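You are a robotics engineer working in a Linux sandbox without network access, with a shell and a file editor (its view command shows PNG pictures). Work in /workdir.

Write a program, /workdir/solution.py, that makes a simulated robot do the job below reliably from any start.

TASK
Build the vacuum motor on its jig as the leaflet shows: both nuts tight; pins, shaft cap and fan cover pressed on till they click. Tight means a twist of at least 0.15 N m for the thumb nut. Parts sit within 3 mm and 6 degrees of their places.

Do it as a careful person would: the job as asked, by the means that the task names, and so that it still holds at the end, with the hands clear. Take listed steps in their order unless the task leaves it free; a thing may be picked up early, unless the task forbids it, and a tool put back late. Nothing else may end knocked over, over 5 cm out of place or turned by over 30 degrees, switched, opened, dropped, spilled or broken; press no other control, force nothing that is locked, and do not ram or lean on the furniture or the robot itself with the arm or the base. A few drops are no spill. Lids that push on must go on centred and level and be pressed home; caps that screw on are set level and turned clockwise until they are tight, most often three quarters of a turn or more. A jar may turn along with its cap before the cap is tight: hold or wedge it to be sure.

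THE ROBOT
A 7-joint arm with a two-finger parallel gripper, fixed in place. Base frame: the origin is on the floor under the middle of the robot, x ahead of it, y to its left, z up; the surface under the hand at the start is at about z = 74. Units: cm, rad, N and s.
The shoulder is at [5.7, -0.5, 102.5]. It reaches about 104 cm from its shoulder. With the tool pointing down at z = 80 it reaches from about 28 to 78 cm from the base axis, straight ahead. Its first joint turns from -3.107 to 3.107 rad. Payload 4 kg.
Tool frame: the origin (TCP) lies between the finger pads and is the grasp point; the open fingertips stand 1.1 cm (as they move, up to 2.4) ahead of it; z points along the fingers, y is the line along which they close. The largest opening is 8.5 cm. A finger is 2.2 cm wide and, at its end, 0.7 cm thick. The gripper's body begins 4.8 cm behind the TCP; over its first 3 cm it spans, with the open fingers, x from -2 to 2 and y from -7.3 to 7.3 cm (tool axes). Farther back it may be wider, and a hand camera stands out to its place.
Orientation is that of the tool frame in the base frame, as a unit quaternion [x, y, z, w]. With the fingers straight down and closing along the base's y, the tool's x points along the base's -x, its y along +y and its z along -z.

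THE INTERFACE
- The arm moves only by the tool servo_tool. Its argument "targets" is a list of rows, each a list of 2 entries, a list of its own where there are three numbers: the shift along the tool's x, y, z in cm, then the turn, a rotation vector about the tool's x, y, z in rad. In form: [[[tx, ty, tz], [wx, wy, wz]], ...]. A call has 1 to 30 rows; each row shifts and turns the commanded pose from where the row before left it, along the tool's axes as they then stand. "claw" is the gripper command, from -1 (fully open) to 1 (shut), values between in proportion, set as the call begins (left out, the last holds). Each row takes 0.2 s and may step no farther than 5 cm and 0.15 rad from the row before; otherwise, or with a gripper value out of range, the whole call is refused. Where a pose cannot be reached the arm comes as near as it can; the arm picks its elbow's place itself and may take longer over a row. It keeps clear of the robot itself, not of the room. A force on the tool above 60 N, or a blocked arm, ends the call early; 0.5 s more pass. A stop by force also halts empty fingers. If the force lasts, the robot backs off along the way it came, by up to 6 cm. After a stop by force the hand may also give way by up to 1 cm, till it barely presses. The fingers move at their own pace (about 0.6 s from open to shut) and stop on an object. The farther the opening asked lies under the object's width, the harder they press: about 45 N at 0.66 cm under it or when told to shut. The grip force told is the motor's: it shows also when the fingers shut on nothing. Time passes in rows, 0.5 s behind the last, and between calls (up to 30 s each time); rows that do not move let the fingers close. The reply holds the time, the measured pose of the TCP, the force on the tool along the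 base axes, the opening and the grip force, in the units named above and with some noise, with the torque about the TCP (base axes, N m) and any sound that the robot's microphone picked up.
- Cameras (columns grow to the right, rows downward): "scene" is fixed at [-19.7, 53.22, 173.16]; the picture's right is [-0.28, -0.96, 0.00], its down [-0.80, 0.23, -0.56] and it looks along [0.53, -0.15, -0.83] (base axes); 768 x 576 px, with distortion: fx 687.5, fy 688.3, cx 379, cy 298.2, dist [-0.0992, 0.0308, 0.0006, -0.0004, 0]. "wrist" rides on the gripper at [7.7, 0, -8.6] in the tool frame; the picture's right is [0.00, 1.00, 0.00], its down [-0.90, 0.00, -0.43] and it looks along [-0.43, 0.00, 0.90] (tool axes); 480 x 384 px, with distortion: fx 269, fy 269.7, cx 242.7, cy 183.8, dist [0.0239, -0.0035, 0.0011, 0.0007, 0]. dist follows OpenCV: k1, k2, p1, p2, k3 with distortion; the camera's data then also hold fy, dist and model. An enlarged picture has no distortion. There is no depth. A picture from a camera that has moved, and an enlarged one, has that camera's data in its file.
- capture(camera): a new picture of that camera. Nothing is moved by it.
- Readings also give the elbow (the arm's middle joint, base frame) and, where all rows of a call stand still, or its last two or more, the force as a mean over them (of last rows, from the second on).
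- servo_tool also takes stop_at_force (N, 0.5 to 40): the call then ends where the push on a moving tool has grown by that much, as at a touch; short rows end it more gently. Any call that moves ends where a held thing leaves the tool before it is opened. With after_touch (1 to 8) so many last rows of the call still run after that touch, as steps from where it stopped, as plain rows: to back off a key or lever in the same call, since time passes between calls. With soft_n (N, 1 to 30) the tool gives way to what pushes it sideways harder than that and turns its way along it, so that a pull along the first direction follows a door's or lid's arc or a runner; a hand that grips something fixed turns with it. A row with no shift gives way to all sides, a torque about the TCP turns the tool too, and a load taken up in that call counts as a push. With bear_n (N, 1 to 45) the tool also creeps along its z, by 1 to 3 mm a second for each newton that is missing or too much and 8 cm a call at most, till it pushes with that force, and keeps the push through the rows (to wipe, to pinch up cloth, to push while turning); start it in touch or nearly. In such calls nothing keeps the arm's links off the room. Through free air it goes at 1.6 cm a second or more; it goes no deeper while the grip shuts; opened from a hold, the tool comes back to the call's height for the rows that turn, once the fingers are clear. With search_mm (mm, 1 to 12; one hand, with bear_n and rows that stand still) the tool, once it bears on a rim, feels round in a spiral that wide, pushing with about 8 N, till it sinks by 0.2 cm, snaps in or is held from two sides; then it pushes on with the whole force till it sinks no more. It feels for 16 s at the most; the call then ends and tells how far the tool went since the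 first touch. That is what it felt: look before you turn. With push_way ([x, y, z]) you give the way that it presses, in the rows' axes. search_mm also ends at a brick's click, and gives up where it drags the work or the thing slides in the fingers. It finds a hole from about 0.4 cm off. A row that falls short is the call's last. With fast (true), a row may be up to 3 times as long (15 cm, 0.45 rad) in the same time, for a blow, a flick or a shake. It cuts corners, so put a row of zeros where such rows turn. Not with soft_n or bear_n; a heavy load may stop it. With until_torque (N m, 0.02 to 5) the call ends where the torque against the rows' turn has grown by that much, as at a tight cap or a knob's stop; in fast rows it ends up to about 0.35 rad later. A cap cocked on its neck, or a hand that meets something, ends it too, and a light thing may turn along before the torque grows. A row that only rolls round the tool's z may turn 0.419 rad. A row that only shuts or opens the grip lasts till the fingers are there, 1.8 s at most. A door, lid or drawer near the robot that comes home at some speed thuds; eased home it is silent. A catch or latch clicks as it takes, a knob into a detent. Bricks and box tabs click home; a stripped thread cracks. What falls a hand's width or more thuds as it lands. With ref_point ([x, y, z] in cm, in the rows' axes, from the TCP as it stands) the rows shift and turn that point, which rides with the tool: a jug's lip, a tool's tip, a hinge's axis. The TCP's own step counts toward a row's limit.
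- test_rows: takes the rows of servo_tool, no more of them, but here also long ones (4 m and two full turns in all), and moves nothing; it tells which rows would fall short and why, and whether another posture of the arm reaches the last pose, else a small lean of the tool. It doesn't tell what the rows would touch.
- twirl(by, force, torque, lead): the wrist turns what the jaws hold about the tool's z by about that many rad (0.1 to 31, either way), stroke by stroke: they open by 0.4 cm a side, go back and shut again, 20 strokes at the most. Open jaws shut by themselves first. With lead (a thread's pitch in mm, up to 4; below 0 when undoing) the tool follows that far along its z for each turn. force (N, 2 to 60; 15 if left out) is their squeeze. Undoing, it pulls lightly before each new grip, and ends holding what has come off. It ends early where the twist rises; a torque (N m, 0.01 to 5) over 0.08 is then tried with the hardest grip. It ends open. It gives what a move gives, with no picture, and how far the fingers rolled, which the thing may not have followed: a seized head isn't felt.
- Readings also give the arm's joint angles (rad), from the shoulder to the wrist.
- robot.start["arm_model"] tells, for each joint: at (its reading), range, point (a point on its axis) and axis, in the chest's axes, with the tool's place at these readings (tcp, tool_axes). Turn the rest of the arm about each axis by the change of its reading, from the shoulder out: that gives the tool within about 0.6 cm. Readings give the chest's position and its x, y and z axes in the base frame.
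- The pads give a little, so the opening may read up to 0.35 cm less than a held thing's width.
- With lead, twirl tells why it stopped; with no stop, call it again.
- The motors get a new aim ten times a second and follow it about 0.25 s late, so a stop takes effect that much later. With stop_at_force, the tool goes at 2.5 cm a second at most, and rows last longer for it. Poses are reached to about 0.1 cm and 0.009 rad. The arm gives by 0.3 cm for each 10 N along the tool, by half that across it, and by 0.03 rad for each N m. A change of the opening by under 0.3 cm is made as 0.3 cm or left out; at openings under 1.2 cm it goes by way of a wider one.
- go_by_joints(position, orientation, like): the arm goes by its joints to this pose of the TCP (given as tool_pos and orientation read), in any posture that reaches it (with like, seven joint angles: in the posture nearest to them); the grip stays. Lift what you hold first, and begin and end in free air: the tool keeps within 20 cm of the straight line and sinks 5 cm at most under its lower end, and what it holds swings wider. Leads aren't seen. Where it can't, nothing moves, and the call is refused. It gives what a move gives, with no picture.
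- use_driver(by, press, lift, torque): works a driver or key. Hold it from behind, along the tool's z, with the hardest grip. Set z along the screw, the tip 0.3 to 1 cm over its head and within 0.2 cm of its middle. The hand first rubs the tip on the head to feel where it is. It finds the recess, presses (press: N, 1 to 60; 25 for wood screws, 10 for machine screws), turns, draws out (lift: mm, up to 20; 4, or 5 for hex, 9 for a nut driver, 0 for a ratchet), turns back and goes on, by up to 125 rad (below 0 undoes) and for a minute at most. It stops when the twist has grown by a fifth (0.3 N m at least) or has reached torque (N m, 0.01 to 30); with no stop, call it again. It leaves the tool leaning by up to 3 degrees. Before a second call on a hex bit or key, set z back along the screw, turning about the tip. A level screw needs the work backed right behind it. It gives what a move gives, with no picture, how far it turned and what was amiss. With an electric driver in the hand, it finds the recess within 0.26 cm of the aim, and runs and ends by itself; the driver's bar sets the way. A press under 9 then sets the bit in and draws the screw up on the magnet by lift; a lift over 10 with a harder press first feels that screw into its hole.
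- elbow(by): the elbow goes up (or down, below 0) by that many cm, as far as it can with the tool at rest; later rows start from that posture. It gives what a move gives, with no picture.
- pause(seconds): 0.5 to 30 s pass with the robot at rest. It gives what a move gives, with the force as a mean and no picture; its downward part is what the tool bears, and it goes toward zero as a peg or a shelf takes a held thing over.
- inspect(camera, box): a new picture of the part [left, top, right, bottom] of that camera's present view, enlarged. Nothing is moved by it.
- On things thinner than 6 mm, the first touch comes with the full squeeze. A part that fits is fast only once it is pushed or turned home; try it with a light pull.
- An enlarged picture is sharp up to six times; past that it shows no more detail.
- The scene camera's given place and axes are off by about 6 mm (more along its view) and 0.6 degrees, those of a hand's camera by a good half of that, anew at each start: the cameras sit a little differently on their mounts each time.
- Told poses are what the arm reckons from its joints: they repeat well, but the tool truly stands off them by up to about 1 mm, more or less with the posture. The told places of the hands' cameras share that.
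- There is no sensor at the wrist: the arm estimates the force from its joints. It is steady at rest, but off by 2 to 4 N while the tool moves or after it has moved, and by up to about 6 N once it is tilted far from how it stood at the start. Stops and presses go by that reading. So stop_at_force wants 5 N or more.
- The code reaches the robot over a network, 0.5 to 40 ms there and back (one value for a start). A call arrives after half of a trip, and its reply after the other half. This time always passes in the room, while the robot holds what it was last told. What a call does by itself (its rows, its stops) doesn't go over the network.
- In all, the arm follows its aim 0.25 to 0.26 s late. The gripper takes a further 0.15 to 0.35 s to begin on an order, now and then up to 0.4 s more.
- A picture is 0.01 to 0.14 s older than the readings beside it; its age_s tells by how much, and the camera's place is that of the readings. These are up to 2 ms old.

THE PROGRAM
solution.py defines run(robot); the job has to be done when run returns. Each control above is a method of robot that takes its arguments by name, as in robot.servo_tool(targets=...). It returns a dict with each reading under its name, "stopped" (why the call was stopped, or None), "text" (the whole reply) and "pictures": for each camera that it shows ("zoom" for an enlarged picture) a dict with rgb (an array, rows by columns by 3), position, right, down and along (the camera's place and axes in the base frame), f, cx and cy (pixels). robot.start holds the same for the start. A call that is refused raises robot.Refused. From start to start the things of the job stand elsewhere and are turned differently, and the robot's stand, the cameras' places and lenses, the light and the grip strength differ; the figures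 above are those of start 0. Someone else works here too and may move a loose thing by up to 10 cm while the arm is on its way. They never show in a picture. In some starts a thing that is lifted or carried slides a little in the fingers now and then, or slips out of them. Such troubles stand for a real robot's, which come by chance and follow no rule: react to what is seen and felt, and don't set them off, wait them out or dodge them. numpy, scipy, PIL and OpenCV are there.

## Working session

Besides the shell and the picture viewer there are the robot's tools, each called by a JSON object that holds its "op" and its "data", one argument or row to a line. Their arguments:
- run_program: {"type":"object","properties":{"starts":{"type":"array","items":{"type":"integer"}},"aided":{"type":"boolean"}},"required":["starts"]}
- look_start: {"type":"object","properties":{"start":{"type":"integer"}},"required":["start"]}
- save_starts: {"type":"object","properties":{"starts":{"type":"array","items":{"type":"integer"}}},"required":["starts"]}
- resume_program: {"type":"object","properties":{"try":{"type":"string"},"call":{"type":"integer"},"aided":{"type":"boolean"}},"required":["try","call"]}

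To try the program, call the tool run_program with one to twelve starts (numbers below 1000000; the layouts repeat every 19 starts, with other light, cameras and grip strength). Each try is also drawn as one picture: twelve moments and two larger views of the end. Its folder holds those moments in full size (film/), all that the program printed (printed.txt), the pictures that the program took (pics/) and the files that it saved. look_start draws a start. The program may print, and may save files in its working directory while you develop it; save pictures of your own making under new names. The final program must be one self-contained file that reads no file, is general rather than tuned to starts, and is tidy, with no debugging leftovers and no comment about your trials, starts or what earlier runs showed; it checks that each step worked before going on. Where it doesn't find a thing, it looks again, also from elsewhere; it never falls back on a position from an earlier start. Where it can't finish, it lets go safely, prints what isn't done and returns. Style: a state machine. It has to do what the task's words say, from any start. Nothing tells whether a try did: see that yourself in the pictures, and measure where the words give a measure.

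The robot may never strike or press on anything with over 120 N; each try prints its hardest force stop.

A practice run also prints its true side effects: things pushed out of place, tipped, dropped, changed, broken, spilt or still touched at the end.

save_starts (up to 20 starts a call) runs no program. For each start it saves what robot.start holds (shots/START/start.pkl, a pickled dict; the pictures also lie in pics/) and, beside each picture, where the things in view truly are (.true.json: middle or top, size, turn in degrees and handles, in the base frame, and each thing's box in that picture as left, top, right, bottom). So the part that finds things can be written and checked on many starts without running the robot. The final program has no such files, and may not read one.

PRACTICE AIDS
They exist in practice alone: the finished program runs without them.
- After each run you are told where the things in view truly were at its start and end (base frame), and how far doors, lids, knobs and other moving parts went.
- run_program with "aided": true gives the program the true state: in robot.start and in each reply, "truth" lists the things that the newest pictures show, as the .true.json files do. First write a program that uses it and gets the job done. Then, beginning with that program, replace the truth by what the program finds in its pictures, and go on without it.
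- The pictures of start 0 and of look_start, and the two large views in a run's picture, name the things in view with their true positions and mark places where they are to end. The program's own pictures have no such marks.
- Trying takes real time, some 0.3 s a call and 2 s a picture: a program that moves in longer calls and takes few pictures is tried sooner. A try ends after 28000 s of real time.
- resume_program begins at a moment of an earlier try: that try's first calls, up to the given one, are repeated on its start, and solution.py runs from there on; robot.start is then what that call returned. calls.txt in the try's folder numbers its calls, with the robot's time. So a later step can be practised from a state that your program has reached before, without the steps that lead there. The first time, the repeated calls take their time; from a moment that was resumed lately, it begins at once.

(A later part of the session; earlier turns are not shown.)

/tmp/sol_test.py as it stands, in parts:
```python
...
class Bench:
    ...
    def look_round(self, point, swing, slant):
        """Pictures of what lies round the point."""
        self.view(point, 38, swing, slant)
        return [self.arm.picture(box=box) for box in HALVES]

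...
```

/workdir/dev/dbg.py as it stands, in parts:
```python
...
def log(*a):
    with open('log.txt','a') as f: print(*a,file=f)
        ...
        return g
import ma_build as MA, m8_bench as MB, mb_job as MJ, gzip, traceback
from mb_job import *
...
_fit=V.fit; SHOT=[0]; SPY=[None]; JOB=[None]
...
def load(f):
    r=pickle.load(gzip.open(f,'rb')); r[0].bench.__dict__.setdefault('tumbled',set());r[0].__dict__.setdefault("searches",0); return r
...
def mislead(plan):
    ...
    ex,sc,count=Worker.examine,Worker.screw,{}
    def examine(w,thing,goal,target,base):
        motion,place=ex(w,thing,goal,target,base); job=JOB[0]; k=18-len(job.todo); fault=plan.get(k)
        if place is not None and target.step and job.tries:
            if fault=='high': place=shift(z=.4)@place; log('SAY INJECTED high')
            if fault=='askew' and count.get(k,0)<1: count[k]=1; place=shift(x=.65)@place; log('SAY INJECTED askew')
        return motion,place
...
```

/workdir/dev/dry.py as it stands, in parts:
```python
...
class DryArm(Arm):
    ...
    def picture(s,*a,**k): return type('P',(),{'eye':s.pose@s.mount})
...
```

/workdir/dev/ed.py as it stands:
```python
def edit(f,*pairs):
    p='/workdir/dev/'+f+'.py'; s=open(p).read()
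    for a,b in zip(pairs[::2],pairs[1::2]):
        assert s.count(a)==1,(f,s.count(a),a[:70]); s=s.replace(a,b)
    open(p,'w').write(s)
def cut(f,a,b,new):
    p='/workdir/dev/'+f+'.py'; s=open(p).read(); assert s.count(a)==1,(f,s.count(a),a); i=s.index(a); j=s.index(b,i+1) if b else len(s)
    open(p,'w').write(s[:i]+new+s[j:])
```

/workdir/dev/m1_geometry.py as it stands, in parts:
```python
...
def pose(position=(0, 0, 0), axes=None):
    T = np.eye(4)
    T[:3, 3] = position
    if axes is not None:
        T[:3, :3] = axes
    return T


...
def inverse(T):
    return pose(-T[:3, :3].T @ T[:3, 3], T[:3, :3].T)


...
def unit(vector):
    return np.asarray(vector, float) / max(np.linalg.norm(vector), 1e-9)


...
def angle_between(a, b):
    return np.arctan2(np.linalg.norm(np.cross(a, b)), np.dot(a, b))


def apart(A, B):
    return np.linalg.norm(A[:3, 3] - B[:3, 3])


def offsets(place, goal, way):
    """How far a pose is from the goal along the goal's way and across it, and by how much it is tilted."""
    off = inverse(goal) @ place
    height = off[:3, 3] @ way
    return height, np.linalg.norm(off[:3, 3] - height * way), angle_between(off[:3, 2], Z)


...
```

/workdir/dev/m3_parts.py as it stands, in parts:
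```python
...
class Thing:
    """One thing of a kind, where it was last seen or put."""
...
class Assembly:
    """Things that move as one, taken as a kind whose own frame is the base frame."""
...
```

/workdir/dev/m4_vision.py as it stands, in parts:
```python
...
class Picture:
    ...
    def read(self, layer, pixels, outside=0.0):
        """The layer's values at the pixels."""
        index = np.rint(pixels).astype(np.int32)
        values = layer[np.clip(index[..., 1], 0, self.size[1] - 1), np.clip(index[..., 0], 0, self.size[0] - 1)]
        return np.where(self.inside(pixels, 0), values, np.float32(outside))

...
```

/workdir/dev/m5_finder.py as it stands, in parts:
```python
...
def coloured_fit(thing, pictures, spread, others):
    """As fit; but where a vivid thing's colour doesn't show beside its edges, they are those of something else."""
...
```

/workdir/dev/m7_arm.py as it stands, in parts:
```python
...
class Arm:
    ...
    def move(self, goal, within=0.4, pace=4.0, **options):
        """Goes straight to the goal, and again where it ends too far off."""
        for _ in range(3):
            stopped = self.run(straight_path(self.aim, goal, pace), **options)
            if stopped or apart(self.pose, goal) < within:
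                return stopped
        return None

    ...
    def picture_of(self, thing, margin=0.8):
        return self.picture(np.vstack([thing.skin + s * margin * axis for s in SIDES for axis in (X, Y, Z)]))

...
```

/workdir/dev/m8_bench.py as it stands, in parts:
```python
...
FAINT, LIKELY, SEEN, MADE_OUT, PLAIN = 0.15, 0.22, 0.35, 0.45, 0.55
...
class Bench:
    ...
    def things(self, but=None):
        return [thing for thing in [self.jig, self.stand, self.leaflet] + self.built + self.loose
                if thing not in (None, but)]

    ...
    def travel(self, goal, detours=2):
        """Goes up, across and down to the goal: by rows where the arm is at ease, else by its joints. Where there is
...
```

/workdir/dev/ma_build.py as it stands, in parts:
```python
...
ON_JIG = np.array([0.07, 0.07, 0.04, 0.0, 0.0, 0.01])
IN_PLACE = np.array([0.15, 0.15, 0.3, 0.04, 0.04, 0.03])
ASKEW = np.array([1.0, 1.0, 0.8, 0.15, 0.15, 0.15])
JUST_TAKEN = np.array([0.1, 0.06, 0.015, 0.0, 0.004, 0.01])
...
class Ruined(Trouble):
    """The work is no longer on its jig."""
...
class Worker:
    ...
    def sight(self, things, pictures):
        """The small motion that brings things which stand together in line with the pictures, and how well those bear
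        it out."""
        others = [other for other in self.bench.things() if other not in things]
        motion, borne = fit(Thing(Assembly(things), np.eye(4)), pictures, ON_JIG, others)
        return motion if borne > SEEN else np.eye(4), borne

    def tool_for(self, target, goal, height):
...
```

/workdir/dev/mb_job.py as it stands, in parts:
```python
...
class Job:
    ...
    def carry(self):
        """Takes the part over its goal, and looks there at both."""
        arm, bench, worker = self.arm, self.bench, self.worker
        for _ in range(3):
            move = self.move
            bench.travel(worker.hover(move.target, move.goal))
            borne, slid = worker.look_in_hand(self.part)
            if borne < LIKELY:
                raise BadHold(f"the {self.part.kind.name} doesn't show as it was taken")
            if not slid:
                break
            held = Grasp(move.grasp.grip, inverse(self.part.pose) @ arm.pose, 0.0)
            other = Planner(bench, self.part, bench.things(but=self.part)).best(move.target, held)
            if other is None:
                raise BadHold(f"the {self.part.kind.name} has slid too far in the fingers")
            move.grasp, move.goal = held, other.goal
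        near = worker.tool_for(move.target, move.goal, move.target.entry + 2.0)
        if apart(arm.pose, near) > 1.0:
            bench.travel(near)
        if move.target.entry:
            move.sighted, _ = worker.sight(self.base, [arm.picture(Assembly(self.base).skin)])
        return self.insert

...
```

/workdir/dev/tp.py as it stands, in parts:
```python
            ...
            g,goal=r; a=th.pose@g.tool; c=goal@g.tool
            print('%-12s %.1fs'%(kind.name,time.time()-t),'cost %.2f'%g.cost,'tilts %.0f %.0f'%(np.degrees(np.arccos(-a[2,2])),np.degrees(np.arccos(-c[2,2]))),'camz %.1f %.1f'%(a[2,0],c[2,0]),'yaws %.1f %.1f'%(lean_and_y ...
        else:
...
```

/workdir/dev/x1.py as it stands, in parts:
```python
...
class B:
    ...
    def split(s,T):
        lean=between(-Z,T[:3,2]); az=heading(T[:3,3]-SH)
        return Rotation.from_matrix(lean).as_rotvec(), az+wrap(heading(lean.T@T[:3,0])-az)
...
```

View /tmp/v/f.png

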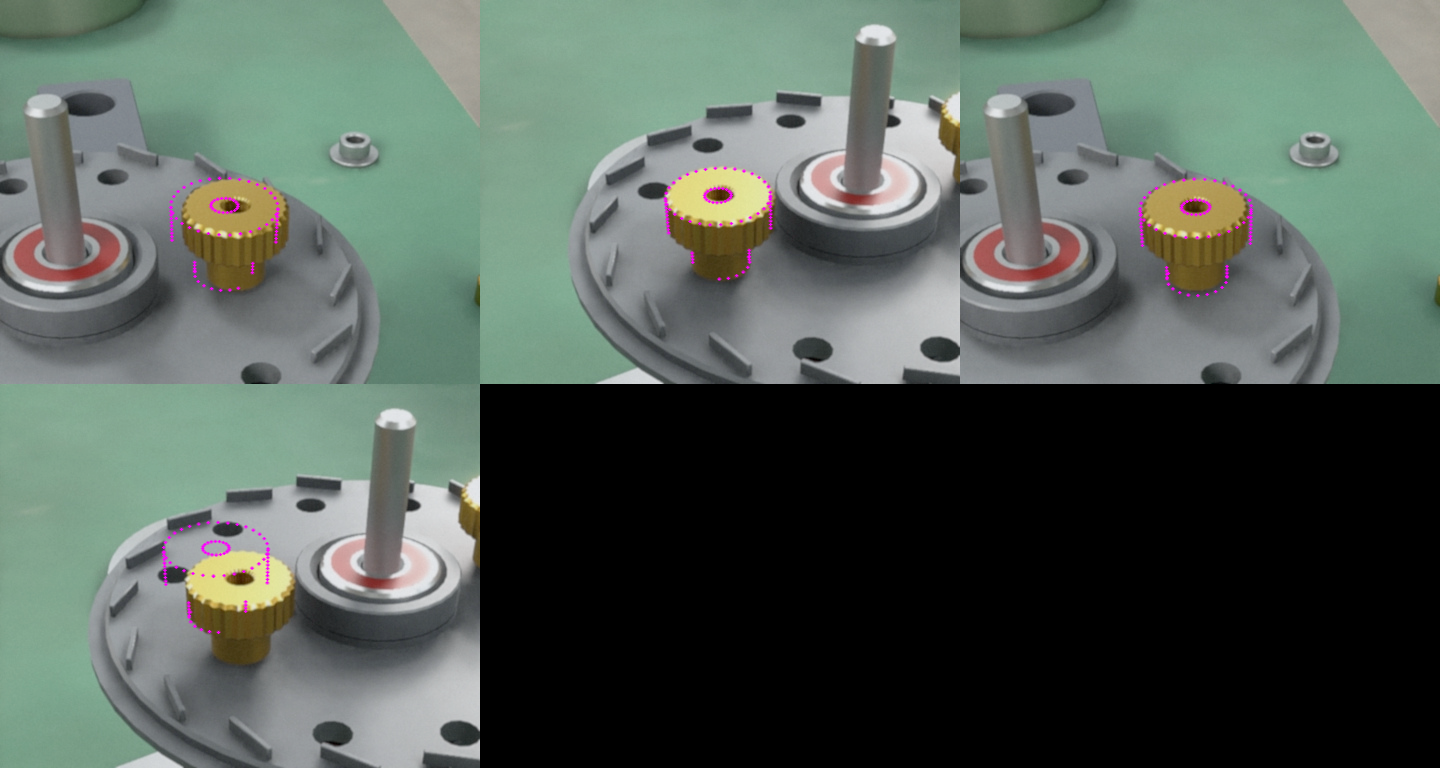

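```bash
cd /workdir/dev; sed -n 1021,1028p ../runs/057_start127/log.txt | cut -c1-220; grep SURVEY ../runs/057_*/log.txt | cut -c1-200; cat > _t.py <<'EOF'
from dbg import *
import glob
for st in sys.argv[1:]:
  L=open('../runs/057_start%s/log.txt'%st).read().split('\n')
  for i,l in enumerate(L):
    if l.startswith('FIT') and ' sight work' in l and ' examine ' in L[i+1]:
        n=l.split()[1]; th,ps,sp,ot,ab,r=pickle.load(open('../runs/057_start%s/fits/%s.pkl'%(st,n),'rb'))
        part=pickle.load(open('../runs/057_start%s/fits/%s.pkl'%(st,L[i+1].split()[1]),'rb'))[0]
        out=[]
        for p in ps:
            m,b=_fit(Thing(th.kind,r[0]),[p],(0.2,0.2,1e-4,0,0,0),ot,pose(th.middle,p.eye[:3,:3])) if False else V.fit(Thing(th.kind,r[0]),[p],(0.2,0.2,1e-4,0,0,0),ot,pose(th.middle,p.eye[:3,:3]))
            d=(m[:3,3]-r[0][:3,3])@p.eye[:3,:3]
            out.append('%5.2f %5.2f b%.2f'%(d[0],d[1],b))
        print(st,n,part.kind.name.ljust(14),'joint %.2f'%r[1],' | '.join(out),flush=True)
EOF
time ./py _t.py 127 131
```

```text
STATE check #678 [second thumb nut] thumb nut 
#679 servo 2  t 1603.8 [54.45, 21.96, 96.93] F [-0.3, -2.1, -0.3] o 3.24 q   
#680 go_by 0 {'like': [0.92, 0.8, 0.29, 1.25, 0.27, 1.53, -2.24]} t 1606.2 [47.98, 22.09, 93.13] F [0.8, -2.0, 0.0] o 3.24 q [0.9, 0.8, 0.3, 1.3, 0.3, 1.5, -2.2]  
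#681 go_by 0 {'like': [1.14, 1.01, 0.0, 1.17, 0.98, 1.79, -2.34]} t 1608.9 [48.0, 31.53, 96.97] F [-1.5, 0.3, -1.5] o 3.24 q [1.2, 1.0, 0.0, 1.2, 1.0, 1.8, -2.3]  
#682 servo 4  t 1610.2 [48.01, 31.5, 87.96] F [-0.9, 0.4, -1.8] o 3.24 q   
#684 servo 30  t 1617.3 [45.75, 17.43, 96.07] F [-0.7, -0.8, -2.1] o 3.24 q   
#685 servo 16  t 1621.0 [57.32, 10.67, 87.95] F [0.5, -0.8, 1.9] o 3.24 q   
FIT f0686_271 sight work step [ 0.024 -0.001 -0.022  0.    -0.     0.003] borne 0.29 [ 0.099 -0.175 -0.022] yaw 0.2 tilt 0.0
../runs/057_start127/log.txt:SURVEY jig [56.933 24.412 74.007] yaw 134.6 tilt 0.1 err [ 0.292  0.229 -0.304  0.    -0.001  0.006] missing [] way ['lock pin', 'collar'] leaf [77.825 35.219 74.016] yaw 
../runs/057_start131/log.txt:SURVEY jig [46.397 35.041 73.98 ] yaw 135.1 tilt 0.0 err [-0.108 -0.172  0.081 -0.003  0.    -0.003] missing [] way [] leaf [61.908 54.693 74.038] yaw -52.4 tilt 60.0 cpu 
../runs/057_start133/log.txt:SURVEY jig [46.358 34.855 74.032] yaw 134.8 tilt 0.1 err [-0.13  -0.187 -0.114 -0.004  0.003 -0.007] missing [] way [] leaf [65.469 50.613 73.996] yaw -48.4 tilt 60.0 cpu 
../runs/057_start134/log.txt:SURVEY jig [49.811 31.488 74.001] yaw 135.2 tilt 0.0 err [ 0.087 -0.079 -0.227 -0.    -0.006  0.003] missing [] way ['brush holder'] leaf [70.222 40.628 74.012] yaw -42.7 
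../runs/057_start135/log.txt:SURVEY jig [56.962 24.527 73.964] yaw 134.9 tilt 0.1 err [ 0.203 -0.013 -0.684  0.002  0.004 -0.   ] missing [] way ['lock pin', 'lock pin'] leaf [46.789  4.496 74.002] ya
../runs/057_start136/log.txt:SURVEY jig [60.494 35.015 74.023] yaw 134.8 tilt 0.1 err [-0.018 -0.313  0.132  0.001  0.005  0.006] missing [] way ['inlet seal', 'bearing', 'lock pin'] leaf [68.563 59.6
127 f0145_024 end frame      joint 0.74 -0.05 -0.11 b0.82 |  0.04  0.01 b0.85
127 f0194_043 bearing        joint 0.31  0.18  0.13 b0.70 |  0.07  0.06 b0.61
127 f0218_046 bearing        joint 0.36  0.19  0.19 b0.72 |  0.01  0.01 b0.61
127 f0243_057 stator         joint 0.37 -0.02 -0.05 b0.51 |  0.09  0.10 b0.63
127 f0273_074 rotor          joint 0.42  0.12 -0.01 b0.53 |  0.16 -0.01 b0.66
127 f0296_086 rotor          joint 0.47 -0.08 -0.00 b0.50 |  0.02  0.02 b0.60
127 f0325_105 brush holder   joint 0.57 -0.05 -0.01 b0.57 |  0.05  0.03 b0.64
127 f0350_120 brush holder   joint 0.25 -0.05  0.05 b0.53 |  0.10  0.18 b0.62
127 f0378_136 lock pin       joint 0.31  0.12 -0.01 b0.65 |  0.19  0.01 b0.79
127 f0413_158 lock pin       joint 0.43  0.11 -0.07 b0.65 | -0.09 -0.01 b0.55
127 f0436_169 lock pin       joint 0.53 -0.00  0.00 b0.63 |  0.08  0.04 b0.56
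127 f0456_173 lock pin       joint 0.56 -0.01 -0.01 b0.61 |  0.10  0.03 b0.64
127 f0487_186 lock pin       joint 0.42  0.11 -0.02 b0.66 | -0.09 -0.01 b0.44
127 f0513_197 lock pin       joint 0.25  0.01  0.06 b0.59 |  0.17  0.21 b0.58
127 f0535_201 lock pin       joint 0.38  0.01  0.03 b0.70 |  0.18  0.13 b0.45
127 f0558_218 fan bracket    joint 0.33 -0.12  0.02 b0.29 |  0.03 -0.02 b0.41
127 f0584_233 bearing        joint 0.43 -0.01 -0.09 b0.50 |  0.02  0.02 b0.54
127 f0613_239 bearing        joint 0.34  0.01 -0.00 b0.45 |  0.09  0.11 b0.55
127 f0650_253 thumb nut      joint 0.25  0.13  0.07 b0.57 |  0.14  0.14 b0.52
127 f0686_271 thumb nut      joint 0.29  0.22  0.14 b0.63 |  0.10  0.05 b0.47
127 f0746_292 thumb nut      joint 0.24  0.27  0.14 b0.57 |  0.03  0.11 b0.43
127 f0818_326 spacer         joint 0.30  0.04  0.10 b0.54 |  0.21  0.12 b0.58
127 f0843_340 impeller       joint 0.21 -0.03 -0.01 b0.34 |  0.11  0.01 b0.22
127 f0867_353 collar         joint 0.34  0.00 -0.00 b0.49 |  0.12  0.13 b0.66
127 f0909_374 shaft cap      joint 0.34  0.01 -0.01 b0.57 |  0.12  0.12 b0.61
127 f0925_378 shaft cap      joint 0.37  0.00 -0.00 b0.60 |  0.14  0.15 b0.68
127 f0948_390 fan cover      joint 0.49 -0.01 -0.01 b0.61 |  0.09  0.09 b0.60
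127 f0963_397 fan cover      joint 0.51 -0.01 -0.03 b0.63 |  0.08  0.08 b0.62
127 f0985_412 inlet seal     joint 0.67 -0.01 -0.00 b0.67 |  0.04  0.01 b0.72
127 f1004_416 inlet seal     joint 0.67 -0.01  0.01 b0.61 |  0.02  0.02 b0.73
131 f0079_009 end frame      joint 0.73  0.02 -0.00 b0.84 | -0.05  0.06 b0.74
131 f0108_021 bearing        joint 0.55 -0.01  0.02 b0.74 | -0.06  0.12 b0.67
131 f0131_024 bearing        joint 0.55 -0.00  0.01 b0.72 | -0.05  0.12 b0.65
131 f0154_035 stator         joint 0.35  0.01 -0.02 b0.59 | -0.11  0.14 b0.53
131 f0178_068 rotor          joint 0.57  0.01  0.00 b0.62 | -0.07  0.09 b0.53
131 f0202_088 rotor          joint 0.35  0.03  0.01 b0.54 | -0.10  0.14 b0.54
131 f0246_134 brush holder   joint 0.49  0.03 -0.03 b0.58 | -0.07 -0.03 b0.55
131 f0270_149 brush holder   joint 0.62 -0.02  0.01 b0.62 | -0.01  0.03 b0.69
131 f0297_165 lock pin       joint 0.63  0.00 -0.00 b0.83 | -0.04 -0.03 b0.50
131 f0321_176 lock pin       joint 0.54 -0.01 -0.04 b0.56 |  0.00  0.02 b0.63
131 f0342_180 lock pin       joint 0.53  0.00 -0.09 b0.58 |  0.00  0.01 b0.65
131 f0380_203 lock pin       joint 0.62 -0.00 -0.00 b0.78 | -0.04 -0.02 b0.51
131 f0403_214 lock pin       joint 0.63  0.01 -0.02 b0.60 | -0.00  0.02 b0.67
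131 f0422_218 lock pin       joint 0.48  0.05 -0.01 b0.67 | -0.05  0.10 b0.50
131 f0444_235 fan bracket    joint 0.31 -0.01 -0.01 b0.25 | -0.04  0.07 b0.44
131 f0467_250 bearing        joint 0.50 -0.00 -0.02 b0.48 | -0.02  0.02 b0.54
131 f0483_256 bearing        joint 0.51  0.02  0.00 b0.50 | -0.00  0.01 b0.54
131 f0521_270 thumb nut      joint 0.57 -0.00  0.02 b0.62 | -0.04 -0.00 b0.53
131 f0557_282 thumb nut      joint 0.48 -0.00  0.01 b0.58 | -0.03  0.06 b0.53
131 f0583_294 spacer         joint 0.62  0.01 -0.00 b0.63 | -0.06  0.02 b0.70
131 f0608_308 impeller       joint 0.26  0.01  0.00 b0.45 | -0.07  0.14 b0.27
131 f0631_321 collar         joint 0.40  0.01 -0.03 b0.50 | -0.07  0.06 b0.62
131 f0690_350 shaft cap      joint 0.38 -0.00 -0.04 b0.60 | -0.10  0.08 b0.65
131 f0708_354 shaft cap      joint 0.41  0.00  0.00 b0.59 | -0.04  0.14 b0.55
131 f0730_366 fan cover      joint 0.62  0.01  0.00 b0.71 | -0.07  0.09 b0.70
131 f0750_373 fan cover      joint 0.62  0.01  0.00 b0.71 | -0.06  0.09 b0.67
131 f0772_388 inlet seal     joint 0.56  0.00  0.01 b0.70 | -0.07  0.10 b0.68
131 f0791_392 inlet seal     joint 0.57  0.01  0.01 b0.68 | -0.07  0.10 b0.77
real	0m18.304s
user	0m24.360s
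sys	0m0.624s
```

```bash
cd /workdir/dev; ls -d ../runs/*/fits | head -30; cat > _t.py <<'EOF'
from dbg import *
import glob
from copy import copy
def measure(job,ps,align):
    w=job.worker; bench=job.bench; move=job.move; thing,goal,target,base=job.part,move.goal,move.target,job.base
    (motion, shown), others = w.sight(base, ps), bench.things(but=thing)
    if align:
        ps=[copy(p) for p in ps]; oth=[o for o in bench.things() if o not in base]
        for p in ps:
            work=Thing(Assembly(base),motion)
            m,b=fit(work,[p],(0.15,0.15,0,0,0,0),oth,pose(work.middle,p.eye[:3,:3]))
            if b>SEEN: p.eye=motion@inverse(m)@p.eye
    guesses = [Thing(thing.kind, motion @ goal @ pose(target.way * height)) for height in np.linspace(0, target.entry, 2 + int(target.entry))]
    fits = [coloured_fit(guess, ps, IN_PLACE, others) for guess in guesses]
    if max(borne for _, borne in fits) < 0.5:
        fits += [coloured_fit(Thing(thing.kind, fit(guess, ps, ASKEW, others)[0]), ps, IN_PLACE, others) for guess in guesses]
    place, borne = max(fits, key=lambda pair: pair[1] * (offsets(pair[0], motion @ goal, target.way)[0] > -0.5))
    P=inverse(motion)@place
    return (*offsets(P@pose(thing.kind.middle),goal@pose(thing.kind.middle),target.way),borne)
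for st in sys.argv[1:]:
  d='../runs/'+st; L=open(d+'/log.txt').read().split('\n'); last=None
  for i,l in enumerate(L):
    if l.startswith('STATE check'): last=int(l.split()[2][1:])
    if l.startswith('FIT') and ' sight work' in l and ' examine ' in L[i+1]:
        n=l.split()[1]; th,ps,sp,ot,ab,r=pickle.load(open(d+'/fits/%s.pkl'%n,'rb'))
        job=load(d+'/states/%04d_check.pkl'%last)[0]
        a,b=measure(job,ps,0),measure(job,ps,1)
        print(st[-3:],n,(job.move.target.step.name if job.move.target.step else 'stand').ljust(20).replace(' ','_'),int(job.fast),' %5.2f %4.2f %.3f b %.2f |'%a,' %5.2f %4.2f %.3f b %.2f'%b,flush=True)
EOF
(./py _t.py 057_start127 057_start133 057_start134 > /tmp/a1.txt 2>&1 &) ; time ./py _t.py 057_start131 057_start135 057_start136 > /tmp/a2.txt 2>&1; sleep 5; cat /tmp/a1.txt /tmp/a2.txt
```

```text
../runs/010_start0/fits
../runs/012_start0/fits
../runs/013_start0/fits
../runs/014_start0/fits
../runs/015_start0/fits
../runs/016_start0/fits
../runs/017_start0/fits
../runs/018_start0/fits
../runs/019_start0/fits
../runs/020_start0/fits
../runs/021_start0/fits
../runs/022_start0/fits
../runs/023_start0/fits
../runs/024_start0/fits
../runs/025_start0/fits
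../runs/026_start0/fits
../runs/027_start0/fits
../runs/028_start0/fits
../runs/029_start0/fits
../runs/030_start0/fits
../runs/031_start0/fits
../runs/031_start5/fits
../runs/032_start19/fits
../runs/032_start20/fits
../runs/032_start21/fits
../runs/032_start22/fits
../runs/034_start23/fits
../runs/034_start24/fits
../runs/034_start25/fits
../runs/034_start26/fits
127 f0145_024 end_frame___________ 0  -0.14 0.01 0.008 b 0.55 |  -0.09 0.03 0.004 b 0.67
127 f0194_043 lower_bearing_______ 0   0.34 0.16 0.015 b 0.69 |   0.56 0.09 0.003 b 0.93
127 f0218_046 lower_bearing_______ 1  -0.01 0.03 0.012 b 0.71 |   0.09 0.03 0.008 b 0.92
127 f0243_057 stator______________ 0  -0.12 0.03 0.016 b 0.59 |   0.04 0.05 0.024 b 0.68
127 f0273_074 stand_______________ 0   0.12 0.25 0.009 b 0.52 |   0.02 0.10 0.009 b 0.52
127 f0296_086 rotor_______________ 0  -0.01 0.05 0.016 b 0.59 |   0.06 0.04 0.006 b 0.65
127 f0325_105 first_brush_holder__ 0  -0.06 0.07 0.004 b 0.68 |  -0.01 0.06 0.004 b 0.81
127 f0350_120 second_brush_holder_ 0   0.00 0.14 0.009 b 0.79 |  -0.08 0.03 0.032 b 0.75
127 f0378_136 stand_______________ 0  -0.00 0.11 0.003 b 0.00 |  -0.11 0.25 0.013 b 0.00
127 f0413_158 stand_______________ 0   0.08 0.18 0.014 b 0.74 |  -0.15 0.27 0.018 b 0.56
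127 f0436_169 first_lock_pin______ 0   0.71 0.06 0.017 b 0.69 |   0.77 0.03 0.006 b 0.72
127 f0456_173 first_lock_pin______ 1   0.10 0.09 0.006 b 0.65 |   0.12 0.01 0.010 b 0.74
127 f0487_186 stand_______________ 0   0.10 0.13 0.019 b 0.74 |  -0.18 0.22 0.017 b 0.54
127 f0513_197 second_lock_pin_____ 0   0.40 0.24 0.013 b 0.66 |   0.63 0.10 0.017 b 0.74
127 f0535_201 second_lock_pin_____ 1  -0.12 0.11 0.020 b 0.61 |   0.09 0.03 0.006 b 0.74
127 f0558_218 fan_bracket_________ 0   0.03 0.13 0.014 b 0.50 |   0.05 0.04 0.012 b 0.58
127 f0584_233 upper_bearing_______ 0   3.36 0.06 0.007 b 0.77 |   3.48 0.07 0.010 b 0.76
127 f0613_239 upper_bearing_______ 1  -0.20 0.19 0.002 b 0.69 |   0.05 0.08 0.004 b 0.74
127 f0650_253 first_thumb_nut_____ 1  -0.34 0.28 0.025 b 0.51 |   0.06 0.05 0.024 b 0.73
127 f0686_271 second_thumb_nut____ 1   0.28 0.79 0.013 b 0.44 |   0.02 0.07 0.014 b 0.68
127 f0746_292 second_thumb_nut____ 1   0.40 0.92 0.035 b 0.42 |   0.01 0.07 0.005 b 0.71
127 f0818_326 spacer______________ 0  -0.13 0.14 0.011 b 0.55 |   0.03 0.06 0.012 b 0.69
127 f0843_340 impeller____________ 0  -0.14 0.09 0.002 b 0.59 |  -0.19 0.09 0.002 b 0.61
127 f0867_353 collar______________ 0  -0.24 0.15 0.009 b 0.52 |  -0.06 0.05 0.011 b 0.52
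127 f0909_374 shaft_cap___________ 0  -0.02 0.17 0.017 b 0.74 |   0.19 0.05 0.006 b 0.78
127 f0925_378 shaft_cap___________ 1  -0.16 0.14 0.012 b 0.70 |   0.07 0.05 0.004 b 0.79
127 f0948_390 fan_cover___________ 0   0.08 0.14 0.008 b 0.71 |   0.14 0.09 0.010 b 0.69
127 f0963_397 fan_cover___________ 1  -0.06 0.09 0.008 b 0.72 |   0.03 0.06 0.009 b 0.70
127 f0985_412 inlet_seal__________ 0   0.87 0.07 0.015 b 0.78 |   0.90 0.08 0.014 b 0.84
127 f1004_416 inlet_seal__________ 1  -0.02 0.06 0.009 b 0.79 |   0.00 0.06 0.009 b 0.81
133 f0078_009 end_frame___________ 0  -0.04 0.03 0.002 b 0.70 |  -0.03 0.04 0.001 b 0.70
133 f0105_021 lower_bearing_______ 0   0.50 0.13 0.017 b 0.85 |   0.56 0.10 0.019 b 0.93
133 f0130_024 lower_bearing_______ 1  -0.02 0.07 0.003 b 0.84 |   0.11 0.03 0.007 b 0.92
133 f0158_037 stator______________ 0   0.08 0.05 0.012 b 0.64 |   0.09 0.03 0.014 b 0.65
133 f0200_060 stand_______________ 0   0.11 0.05 0.004 b 0.57 |   0.08 0.07 0.007 b 0.62
133 f0225_072 rotor_______________ 0  -0.09 0.11 0.011 b 0.68 |   0.06 0.08 0.017 b 0.70
133 f0264_098 first_brush_holder__ 0  -0.04 0.15 0.010 b 0.83 |  -0.03 0.04 0.008 b 0.80
133 f0291_113 second_brush_holder_ 0   0.00 0.07 0.003 b 0.86 |   0.00 0.06 0.001 b 0.86
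133 f0337_137 stand_______________ 0   0.04 0.03 0.017 b 0.78 |   0.02 0.06 0.002 b 0.78
133 f0362_148 first_lock_pin______ 0   0.50 0.04 0.005 b 0.76 |   0.62 0.04 0.005 b 0.75
133 f0381_152 first_lock_pin______ 1  -0.07 0.04 0.005 b 0.74 |   0.07 0.02 0.007 b 0.76
133 f0409_165 stand_______________ 0   0.04 0.03 0.006 b 0.77 |   0.03 0.04 0.001 b 0.77
133 f0433_176 second_lock_pin_____ 0   0.50 0.04 0.012 b 0.71 |   0.63 0.01 0.003 b 0.73
133 f0453_180 second_lock_pin_____ 1  -0.04 0.03 0.011 b 0.76 |   0.08 0.02 0.013 b 0.76
133 f0479_197 fan_bracket_________ 0   0.00 0.03 0.002 b 0.68 |   0.02 0.03 0.002 b 0.68
133 f0502_212 upper_bearing_______ 0   3.60 0.03 0.018 b 0.80 |   3.62 0.04 0.017 b 0.81
133 f0531_218 upper_bearing_______ 1   0.04 0.05 0.007 b 0.75 |   0.03 0.04 0.004 b 0.76
134 f0092_016 end_frame___________ 0  -0.10 0.06 0.006 b 0.67 |  -0.06 0.05 0.005 b 0.67
134 f0119_028 lower_bearing_______ 0   0.48 0.04 0.006 b 0.94 |   0.54 0.05 0.008 b 0.94
134 f0140_031 lower_bearing_______ 1   0.06 0.04 0.002 b 0.92 |   0.12 0.05 0.004 b 0.92
134 f0166_042 stator______________ 0   0.09 0.01 0.004 b 0.53 |   0.13 0.01 0.005 b 0.55
134 f0188_059 stand_______________ 0  -0.04 0.04 0.005 b 0.54 |   0.01 0.05 0.002 b 0.55
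134 f0209_071 rotor_______________ 0  -0.05 0.03 0.010 b 0.72 |   0.16 0.02 0.017 b 0.64
134 f0236_090 first_brush_holder__ 0  -0.06 0.08 0.005 b 0.82 |  -0.05 0.06 0.002 b 0.82
134 f0261_105 second_brush_holder_ 0  -0.09 0.08 0.009 b 0.88 |  -0.09 0.06 0.008 b 0.84
134 f0304_129 stand_______________ 0   0.07 0.02 0.005 b 0.79 |   0.06 0.01 0.008 b 0.80
134 f0327_140 first_lock_pin______ 0   0.63 0.04 0.010 b 0.74 |   0.70 0.01 0.006 b 0.75
134 f0346_144 first_lock_pin______ 1   0.08 0.03 0.010 b 0.78 |   0.10 0.03 0.009 b 0.77
134 f0398_165 stand_______________ 0   0.06 0.04 0.006 b 0.80 |   0.07 0.04 0.005 b 0.79
134 f0422_176 second_lock_pin_____ 0   0.72 0.08 0.010 b 0.75 |   0.79 0.11 0.007 b 0.76
134 f0441_180 second_lock_pin_____ 1   0.05 0.02 0.007 b 0.74 |   0.14 0.03 0.008 b 0.74
131 f0079_009 end_frame___________ 0  -0.09 0.01 0.006 b 0.59 |  -0.07 0.03 0.002 b 0.66
131 f0108_021 lower_bearing_______ 0   0.41 0.10 0.009 b 0.91 |   0.57 0.07 0.007 b 0.92
131 f0131_024 lower_bearing_______ 1  -0.05 0.09 0.006 b 0.92 |   0.11 0.07 0.003 b 0.91
131 f0154_035 stator______________ 0  -0.16 0.04 0.084 b 0.48 |   0.12 0.07 0.020 b 0.63
131 f0178_068 stand_______________ 0   0.19 0.11 0.010 b 0.50 |   0.03 0.07 0.007 b 0.60
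131 f0202_088 rotor_______________ 0   0.07 0.15 0.022 b 0.49 |   0.02 0.07 0.005 b 0.69
131 f0246_134 first_brush_holder__ 0  -0.09 0.07 0.005 b 0.75 |  -0.08 0.08 0.005 b 0.84
131 f0270_149 second_brush_holder_ 0  -0.00 0.04 0.012 b 0.78 |  -0.02 0.02 0.011 b 0.78
131 f0297_165 stand_______________ 0   0.06 0.04 0.003 b 0.77 |   0.06 0.08 0.014 b 0.76
131 f0321_176 first_lock_pin______ 0   0.62 0.02 0.011 b 0.71 |   0.68 0.03 0.010 b 0.72
131 f0342_180 first_lock_pin______ 1   0.02 0.02 0.013 b 0.75 |   0.11 0.03 0.015 b 0.75
131 f0380_203 stand_______________ 0   0.05 0.02 0.010 b 0.77 |   0.03 0.02 0.008 b 0.79
131 f0403_214 second_lock_pin_____ 0   0.74 0.05 0.009 b 0.71 |   0.75 0.03 0.009 b 0.72
131 f0422_218 second_lock_pin_____ 1  -0.08 0.03 0.017 b 0.64 |   0.09 0.02 0.005 b 0.76
131 f0444_235 fan_bracket_________ 0  -0.12 0.07 0.007 b 0.56 |   0.03 0.06 0.005 b 0.59
131 f0467_250 upper_bearing_______ 0  -0.02 0.05 0.008 b 0.77 |  -0.02 0.04 0.004 b 0.77
131 f0483_256 upper_bearing_______ 1  -0.01 0.05 0.010 b 0.72 |   0.01 0.04 0.008 b 0.72
131 f0521_270 first_thumb_nut_____ 1   0.01 0.00 0.013 b 0.74 |   0.02 0.04 0.011 b 0.76
131 f0557_282 second_thumb_nut____ 1  -0.03 0.09 0.004 b 0.76 |   0.02 0.06 0.006 b 0.78
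131 f0583_294 spacer______________ 0  -0.03 0.06 0.030 b 0.74 |  -0.01 0.07 0.007 b 0.73
131 f0608_308 impeller____________ 0  -0.09 0.13 0.006 b 0.59 |  -0.09 0.12 0.013 b 0.56
131 f0631_321 collar______________ 0  -0.11 0.02 0.005 b 0.57 |  -0.05 0.04 0.017 b 0.65
131 f0690_350 shaft_cap___________ 0   0.43 0.12 0.017 b 0.58 |   0.20 0.06 0.013 b 0.70
131 f0708_354 shaft_cap___________ 1   0.33 0.09 0.009 b 0.56 |   0.08 0.03 0.006 b 0.70
131 f0730_366 fan_cover___________ 0   0.09 0.03 0.006 b 0.67 |   0.18 0.01 0.002 b 0.79
131 f0750_373 fan_cover___________ 1  -0.02 0.03 0.008 b 0.73 |   0.05 0.02 0.003 b 0.79
131 f0772_388 inlet_seal__________ 0   0.78 0.07 0.002 b 0.74 |   0.88 0.07 0.005 b 0.86
131 f0791_392 inlet_seal__________ 1  -0.15 0.05 0.012 b 0.74 |  -0.05 0.04 0.006 b 0.85
135 f0135_032 end_frame___________ 0  -0.11 0.02 0.003 b 0.65 |  -0.04 0.04 0.003 b 0.68
135 f0162_044 lower_bearing_______ 0   0.27 0.02 0.047 b 0.76 |   0.41 0.01 0.044 b 0.79
135 f0183_047 lower_bearing_______ 1  -0.05 0.01 0.010 b 0.91 |   0.11 0.01 0.007 b 0.94
135 f0202_050 lower_bearing_______ 1  -0.01 0.05 0.010 b 0.93 |   0.12 0.01 0.008 b 0.94
135 f0219_053 lower_bearing_______ 1  -0.01 0.04 0.010 b 0.91 |   0.12 0.01 0.007 b 0.94
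135 f0245_064 stator______________ 0  -0.08 0.03 0.005 b 0.58 |   0.05 0.07 0.010 b 0.64
135 f0271_081 stand_______________ 0  -0.10 0.07 0.004 b 0.66 |  -0.02 0.07 0.006 b 0.66
135 f0294_093 rotor_______________ 0  -0.03 0.02 0.004 b 0.70 |   0.13 0.06 0.003 b 0.71
135 f0335_119 first_brush_holder__ 0  -0.04 0.21 0.009 b 0.85 |  -0.04 0.08 0.004 b 0.84
135 f0363_134 second_brush_holder_ 0  -0.06 0.02 0.039 b 0.83 |  -0.05 0.04 0.038 b 0.80
135 f0460_177 stand_______________ 0   0.02 0.06 0.005 b 0.77 |   0.01 0.06 0.006 b 0.77
135 f0483_188 first_lock_pin______ 0   0.59 0.05 0.004 b 0.75 |   0.75 0.03 0.003 b 0.76
135 f0504_192 first_lock_pin______ 1  -0.11 0.02 0.007 b 0.76 |   0.07 0.01 0.009 b 0.77
135 f0529_205 stand_______________ 0   0.01 0.04 0.007 b 0.82 |   0.06 0.02 0.012 b 0.82
135 f0553_216 second_lock_pin_____ 0   0.53 0.04 0.010 b 0.76 |   0.67 0.06 0.003 b 0.77
135 f0572_220 second_lock_pin_____ 1   0.02 0.03 0.012 b 0.74 |   0.04 0.03 0.005 b 0.75
135 f0595_237 fan_bracket_________ 0  -0.10 0.07 0.008 b 0.62 |  -0.10 0.07 0.008 b 0.62
135 f0621_252 upper_bearing_______ 0   3.38 0.11 0.002 b 0.78 |   3.48 0.10 0.003 b 0.80
135 f0649_258 upper_bearing_______ 1  -0.15 0.06 0.011 b 0.68 |   0.00 0.04 0.009 b 0.74
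135 f0685_272 first_thumb_nut_____ 1  -0.05 0.11 0.026 b 0.60 |   0.02 0.05 0.021 b 0.76
135 f0716_284 second_thumb_nut____ 0   0.20 0.03 0.004 b 0.75 |   0.28 0.05 0.005 b 0.76
135 f0736_288 second_thumb_nut____ 1  -0.07 0.06 0.009 b 0.77 |   0.02 0.05 0.018 b 0.77
135 f0758_300 spacer______________ 0  -0.04 0.05 0.012 b 0.69 |   0.03 0.05 0.007 b 0.69
135 f0800_320 impeller____________ 0  -0.08 0.12 0.012 b 0.65 |  -0.07 0.13 0.011 b 0.69
135 f0824_333 collar______________ 0  -0.22 0.06 0.007 b 0.58 |  -0.05 0.08 0.007 b 0.53
135 f0867_354 shaft_cap___________ 0   0.04 0.01 0.013 b 0.70 |   0.20 0.03 0.005 b 0.75
135 f0884_358 shaft_cap___________ 1  -0.06 0.05 0.015 b 0.72 |   0.08 0.02 0.009 b 0.77
135 f0923_368 shaft_cap___________ 1  -0.09 0.02 0.011 b 0.76 |   0.08 0.02 0.007 b 0.78
135 f0948_380 fan_cover___________ 0   0.12 0.03 0.012 b 0.77 |   0.17 0.06 0.008 b 0.79
135 f0968_387 fan_cover___________ 1  -0.00 0.04 0.010 b 0.77 |   0.05 0.05 0.009 b 0.78
135 f1003_399 fan_cover___________ 1   0.03 0.06 0.010 b 0.80 |   0.04 0.05 0.009 b 0.78
135 f1027_414 inlet_seal__________ 0   0.88 0.05 0.022 b 0.84 |   0.96 0.06 0.014 b 0.86
135 f1045_418 inlet_seal__________ 1  -0.09 0.02 0.014 b 0.81 |  -0.01 0.01 0.008 b 0.84
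136 f0136_039 end_frame___________ 0  -0.09 0.04 0.002 b 0.64 |  -0.04 0.05 0.001 b 0.64
136 f0165_051 lower_bearing_______ 0   0.37 0.08 0.055 b 0.84 |   0.47 0.08 0.071 b 0.88
136 f0188_054 lower_bearing_______ 1   0.05 0.04 0.009 b 0.94 |   0.12 0.01 0.005 b 0.94
136 f0211_065 stator______________ 0   0.05 0.09 0.004 b 0.65 |   0.11 0.04 0.001 b 0.66
136 f0253_089 stand_______________ 0  -0.11 0.07 0.007 b 0.65 |   0.02 0.03 0.008 b 0.68
136 f0277_101 rotor_______________ 0   0.04 0.03 0.007 b 0.74 |   0.08 0.04 0.006 b 0.71
136 f0302_120 first_brush_holder__ 0   0.01 0.14 0.001 b 0.75 |  -0.00 0.04 0.010 b 0.77
136 f0327_135 second_brush_holder_ 0  -0.01 0.12 0.004 b 0.80 |  -0.02 0.05 0.002 b 0.80
136 f0354_151 stand_______________ 0   0.03 0.06 0.004 b 0.79 |   0.01 0.06 0.003 b 0.79
136 f0379_162 first_lock_pin______ 0   0.56 0.09 0.004 b 0.75 |   0.69 0.09 0.003 b 0.75
136 f0401_166 first_lock_pin______ 1  -0.04 0.06 0.008 b 0.77 |   0.10 0.07 0.007 b 0.77
136 f0444_185 stand_______________ 0   0.09 0.06 0.001 b 0.79 |   0.03 0.03 0.006 b 0.79
136 f0467_196 second_lock_pin_____ 0   0.63 0.05 0.007 b 0.71 |   0.67 0.03 0.007 b 0.73
136 f0486_200 second_lock_pin_____ 1  -0.04 0.06 0.006 b 0.78 |   0.09 0.04 0.008 b 0.79
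136 f0511_217 fan_bracket_________ 0  -0.05 0.07 0.006 b 0.63 |   0.01 0.06 0.003 b 0.64
136 f0535_232 upper_bearing_______ 0  -0.14 0.05 0.015 b 0.74 |  -0.02 0.08 0.014 b 0.72
136 f0550_238 upper_bearing_______ 1  -0.07 0.05 0.009 b 0.74 |  -0.03 0.06 0.007 b 0.76
136 f0566_244 upper_bearing_______ 1  -0.11 0.05 0.006 b 0.73 |  -0.03 0.05 0.004 b 0.75
136 f0582_250 upper_bearing_______ 1  -0.06 0.05 0.008 b 0.73 |  -0.02 0.05 0.006 b 0.75
136 f0620_264 first_thumb_nut_____ 1  -0.02 0.02 0.026 b 0.75 |  -0.03 0.04 0.031 b 0.74
136 f0655_276 second_thumb_nut____ 1  -0.05 0.02 0.017 b 0.70 |   0.07 0.04 0.018 b 0.72
136 f0668_280 second_thumb_nut____ 1  -0.06 0.02 0.013 b 0.71 |   0.05 0.02 0.014 b 0.74
136 f0684_284 second_thumb_nut____ 1  -0.03 0.02 0.009 b 0.72 |   0.04 0.03 0.009 b 0.71
136 f0694_288 second_thumb_nut____ 1  -0.07 0.07 0.008 b 0.72 |   0.03 0.02 0.018 b 0.71
136 f0757_303 second_thumb_nut____ 1  -0.10 0.09 0.025 b 0.74 |   0.03 0.03 0.011 b 0.73
136 f0785_312 second_thumb_nut____ 1  -0.05 0.05 0.017 b 0.74 |   0.03 0.03 0.012 b 0.73
136 f0813_321 second_thumb_nut____ 1  -0.05 0.05 0.016 b 0.72 |   0.04 0.02 0.010 b 0.72
136 f0841_330 second_thumb_nut____ 1  -0.07 0.09 0.018 b 0.72 |   0.05 0.04 0.014 b 0.72
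136 f0869_339 second_thumb_nut____ 1  -0.08 0.08 0.021 b 0.72 |   0.03 0.02 0.013 b 0.73
136 f0897_348 second_thumb_nut____ 1  -0.08 0.09 0.020 b 0.71 |  -0.01 0.03 0.019 b 0.70
real	2m36.732s
user	2m47.065s
sys	0m1.239s
```

```bash
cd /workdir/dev
cat > _e.py <<'EOF'
from ed import *
edit('ma_build','''ASKEW = np''','''ACROSS_VIEW = np.array([0.15, 0.15, 0.0, 0.0, 0.0, 0.0])
ASKEW = np''',
'''        """The small motion that brings things which stand together in line with the pictures, and how well those bear
        it out."""
        others = [other for other in self.bench.things() if other not in things]
        motion, borne = fit(Thing(Assembly(things), np.eye(4)), pictures, ON_JIG, others)
        return motion if borne > SEEN else np.eye(4), borne
''','''        """The small motion that brings things which stand together in line with the pictures."""
        others = [other for other in self.bench.things() if other not in things]
        motion, borne = fit(Thing(Assembly(things), np.eye(4)), pictures, ON_JIG, others)
        return motion if borne > SEEN else np.eye(4)

    def line_up(self, picture, things, motion):
        """Shifts the picture's camera till it has the things, moved by motion, just where they show: what is then
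        measured in it holds against those, free of the camera's own error. Gives how well they show."""
        work, others = Thing(Assembly(things), motion), [other for other in self.bench.things() if other not in things]
        place, borne = fit(work, [picture], ACROSS_VIEW, others, pose(work.middle, picture.eye[:3, :3]))
        if borne > SEEN:
            picture.eye = motion @ inverse(place) @ picture.eye
        return borne
''')
s=open('ma_build.py').read()
s=s[:s.index('    def examine(')]+'''    def look_round(self, thing, earlier):
        """Pictures of the thing from two sides, other sides than those of the earlier pictures."""
        outlooks, pictures = self.bench.outlooks(thing), []
        sides = [unit(picture.eye[:3, 3] - thing.middle) for picture in earlier]
        fresh = [look for look in outlooks if all(angle_between(look[1], side) > 0.3 for side in sides)] or outlooks
        pairs = [(a[0] + b[0] - 1.5 * min(angle_between(a[1], b[1]), 0.75), a[2], b[2])
                 for a, b in product(fresh, fresh)]
        for tool in sorted(min(pairs, key=lambda pair: pair[0])[1:], key=lambda tool: apart(tool, self.arm.pose)):
            self.bench.travel(tool)
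            pictures.append(self.arm.picture_of(thing, max(4.5 - thing.kind.radius, 1.0)))
        return pictures

    def measure(self, thing, goal, target, pictures):
        """The pose of a part that is somewhere on its way into the goal, and how well the pictures bear it out."""
        others = self.bench.things(but=thing)
        guesses = [Thing(thing.kind, goal @ pose(target.way * height))
                   for height in np.linspace(0, target.entry, 2 + int(target.entry))]
        fits = [coloured_fit(guess, pictures, IN_PLACE, others) for guess in guesses]
        if max(borne for _, borne in fits) < 0.5:
            fits += [coloured_fit(Thing(thing.kind, fit(guess, pictures, ASKEW, others)[0]), pictures, IN_PLACE, others)
                     for guess in guesses]
        return max(fits, key=lambda pair: pair[1] * (offsets(pair[0], goal, target.way)[0] > -0.5))

    def examine(self, thing, goal, target, base):
        """Looks at a part that was put on base from two sides, and from two more unless it is plainly in line with
        its goal. Gives the motion that brings base in line with the pictures, and the part's pose in them; None for
        that where it doesn't show near its goal."""
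        pictures = []
        for _ in range(2):
            pictures += self.look_round(thing, pictures)
            motion = self.sight(base, pictures)
            shown = [self.line_up(picture, base, motion) for picture in pictures if target.step]
            place, borne = self.measure(thing, motion @ goal, target, pictures)
            _, aside, tilt = offsets(place, motion @ goal, target.way)
            if borne > MADE_OUT and aside < 0.3 and tilt < 0.09:
                break
        if borne <= SEEN and max(shown, default=1.0) < LIKELY:
            raise Ruined(f"neither the {thing.kind.name} shows nor what it was put on")
        return motion, place if borne > SEEN else None
'''
open('ma_build.py','w').write(s)
edit('mb_job','move.sighted, _ = worker.sight','move.sighted = worker.sight')
EOF
./py _e.py; grep -n "\.sight(" *.py
cat > _t.py <<'EOF'
from dbg import *
import glob
from copy import copy
def measure(job,ps,align):
    w=job.worker; bench=job.bench; move=job.move; thing,goal,target,base=job.part,move.goal,move.target,job.base
    ps=[copy(p) for p in ps]; motion=w.sight(base,ps)
    shown=[w.line_up(p,base,motion) for p in ps if align]
    place,borne=w.measure(thing,motion@goal,target,ps)
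    P=inverse(motion)@place
    return (*offsets(P@pose(thing.kind.middle),goal@pose(thing.kind.middle),target.way),borne),shown
for st in sys.argv[1:]:
  d='../runs/'+st; L=open(d+'/log.txt').read().split('\n'); last=None
  for i,l in enumerate(L):
    if l.startswith('STATE check'): last=int(l.split()[2][1:])
    if l.startswith('FIT') and ' sight work' in l and ' examine ' in L[i+1]:
      try:
        n=l.split()[1]; th,ps,sp,ot,ab,r=pickle.load(open(d+'/fits/%s.pkl'%n,'rb'))
        job=load(d+'/states/%04d_check.pkl'%last)[0]
        if not job.move.target.step: continue
        said=next((x for x in L[i:] if x.startswith(('CHECK','SAY','STATE'))),'')
        b,sh=measure(job,ps,1)
        print(st[:3],st[9:],n,job.move.target.step.name.replace(' ','_').ljust(20),int(job.fast),' %5.2f %4.2f %.3f b %.2f |'%b,'%.2f %.2f'%tuple(sh),said[said.find(' h '):][:45] if said.startswith('CHECK') else said[:60],flush=True)
      except Exception as e: print(st,n,'ERR',repr(e)[:80],flush=True)
EOF
A=$(cd ../runs; ls -d 046_* 040_* 038_*); B=$(cd ../runs; ls -d 050_* 039_*)
(./py _t.py $A > /tmp/a1.txt 2>&1 &) ; (./py _t.py $B > /tmp/a2.txt 2>&1 &); sleep 420; wc -l /tmp/a1.txt /tmp/a2.txt; pgrep -f _t.py
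```

```text
_e.py:54:            motion = self.sight(base, pictures)
_t.py:6:    (motion, shown), others = w.sight(base, ps), bench.things(but=thing)
final_047.py:1950:        (motion, shown), others = self.sight(base, pictures), bench.things(but=thing)
final_047.py:2218:            move.sighted, _ = worker.sight(self.base, [arm.picture(Assembly(self.base).skin)])
final_049.py:1962:        (motion, shown), others = self.sight(base, pictures), bench.things(but=thing)
final_049.py:2237:            move.sighted, _ = worker.sight(self.base, [arm.picture(Assembly(self.base).skin)])
final_051.py:1975:        (motion, shown), others = self.sight(base, pictures), bench.things(but=thing)
final_051.py:2250:            move.sighted, _ = worker.sight(self.base, [arm.picture(Assembly(self.base).skin)])
ma_build.py:311:            motion = self.sight(base, pictures)
mb_job.py:279:            move.sighted = worker.sight(self.base, [arm.picture(Assembly(self.base).skin)])
  329 /tmp/a1.txt
  226 /tmp/a2.txt
  555 total
4680
```

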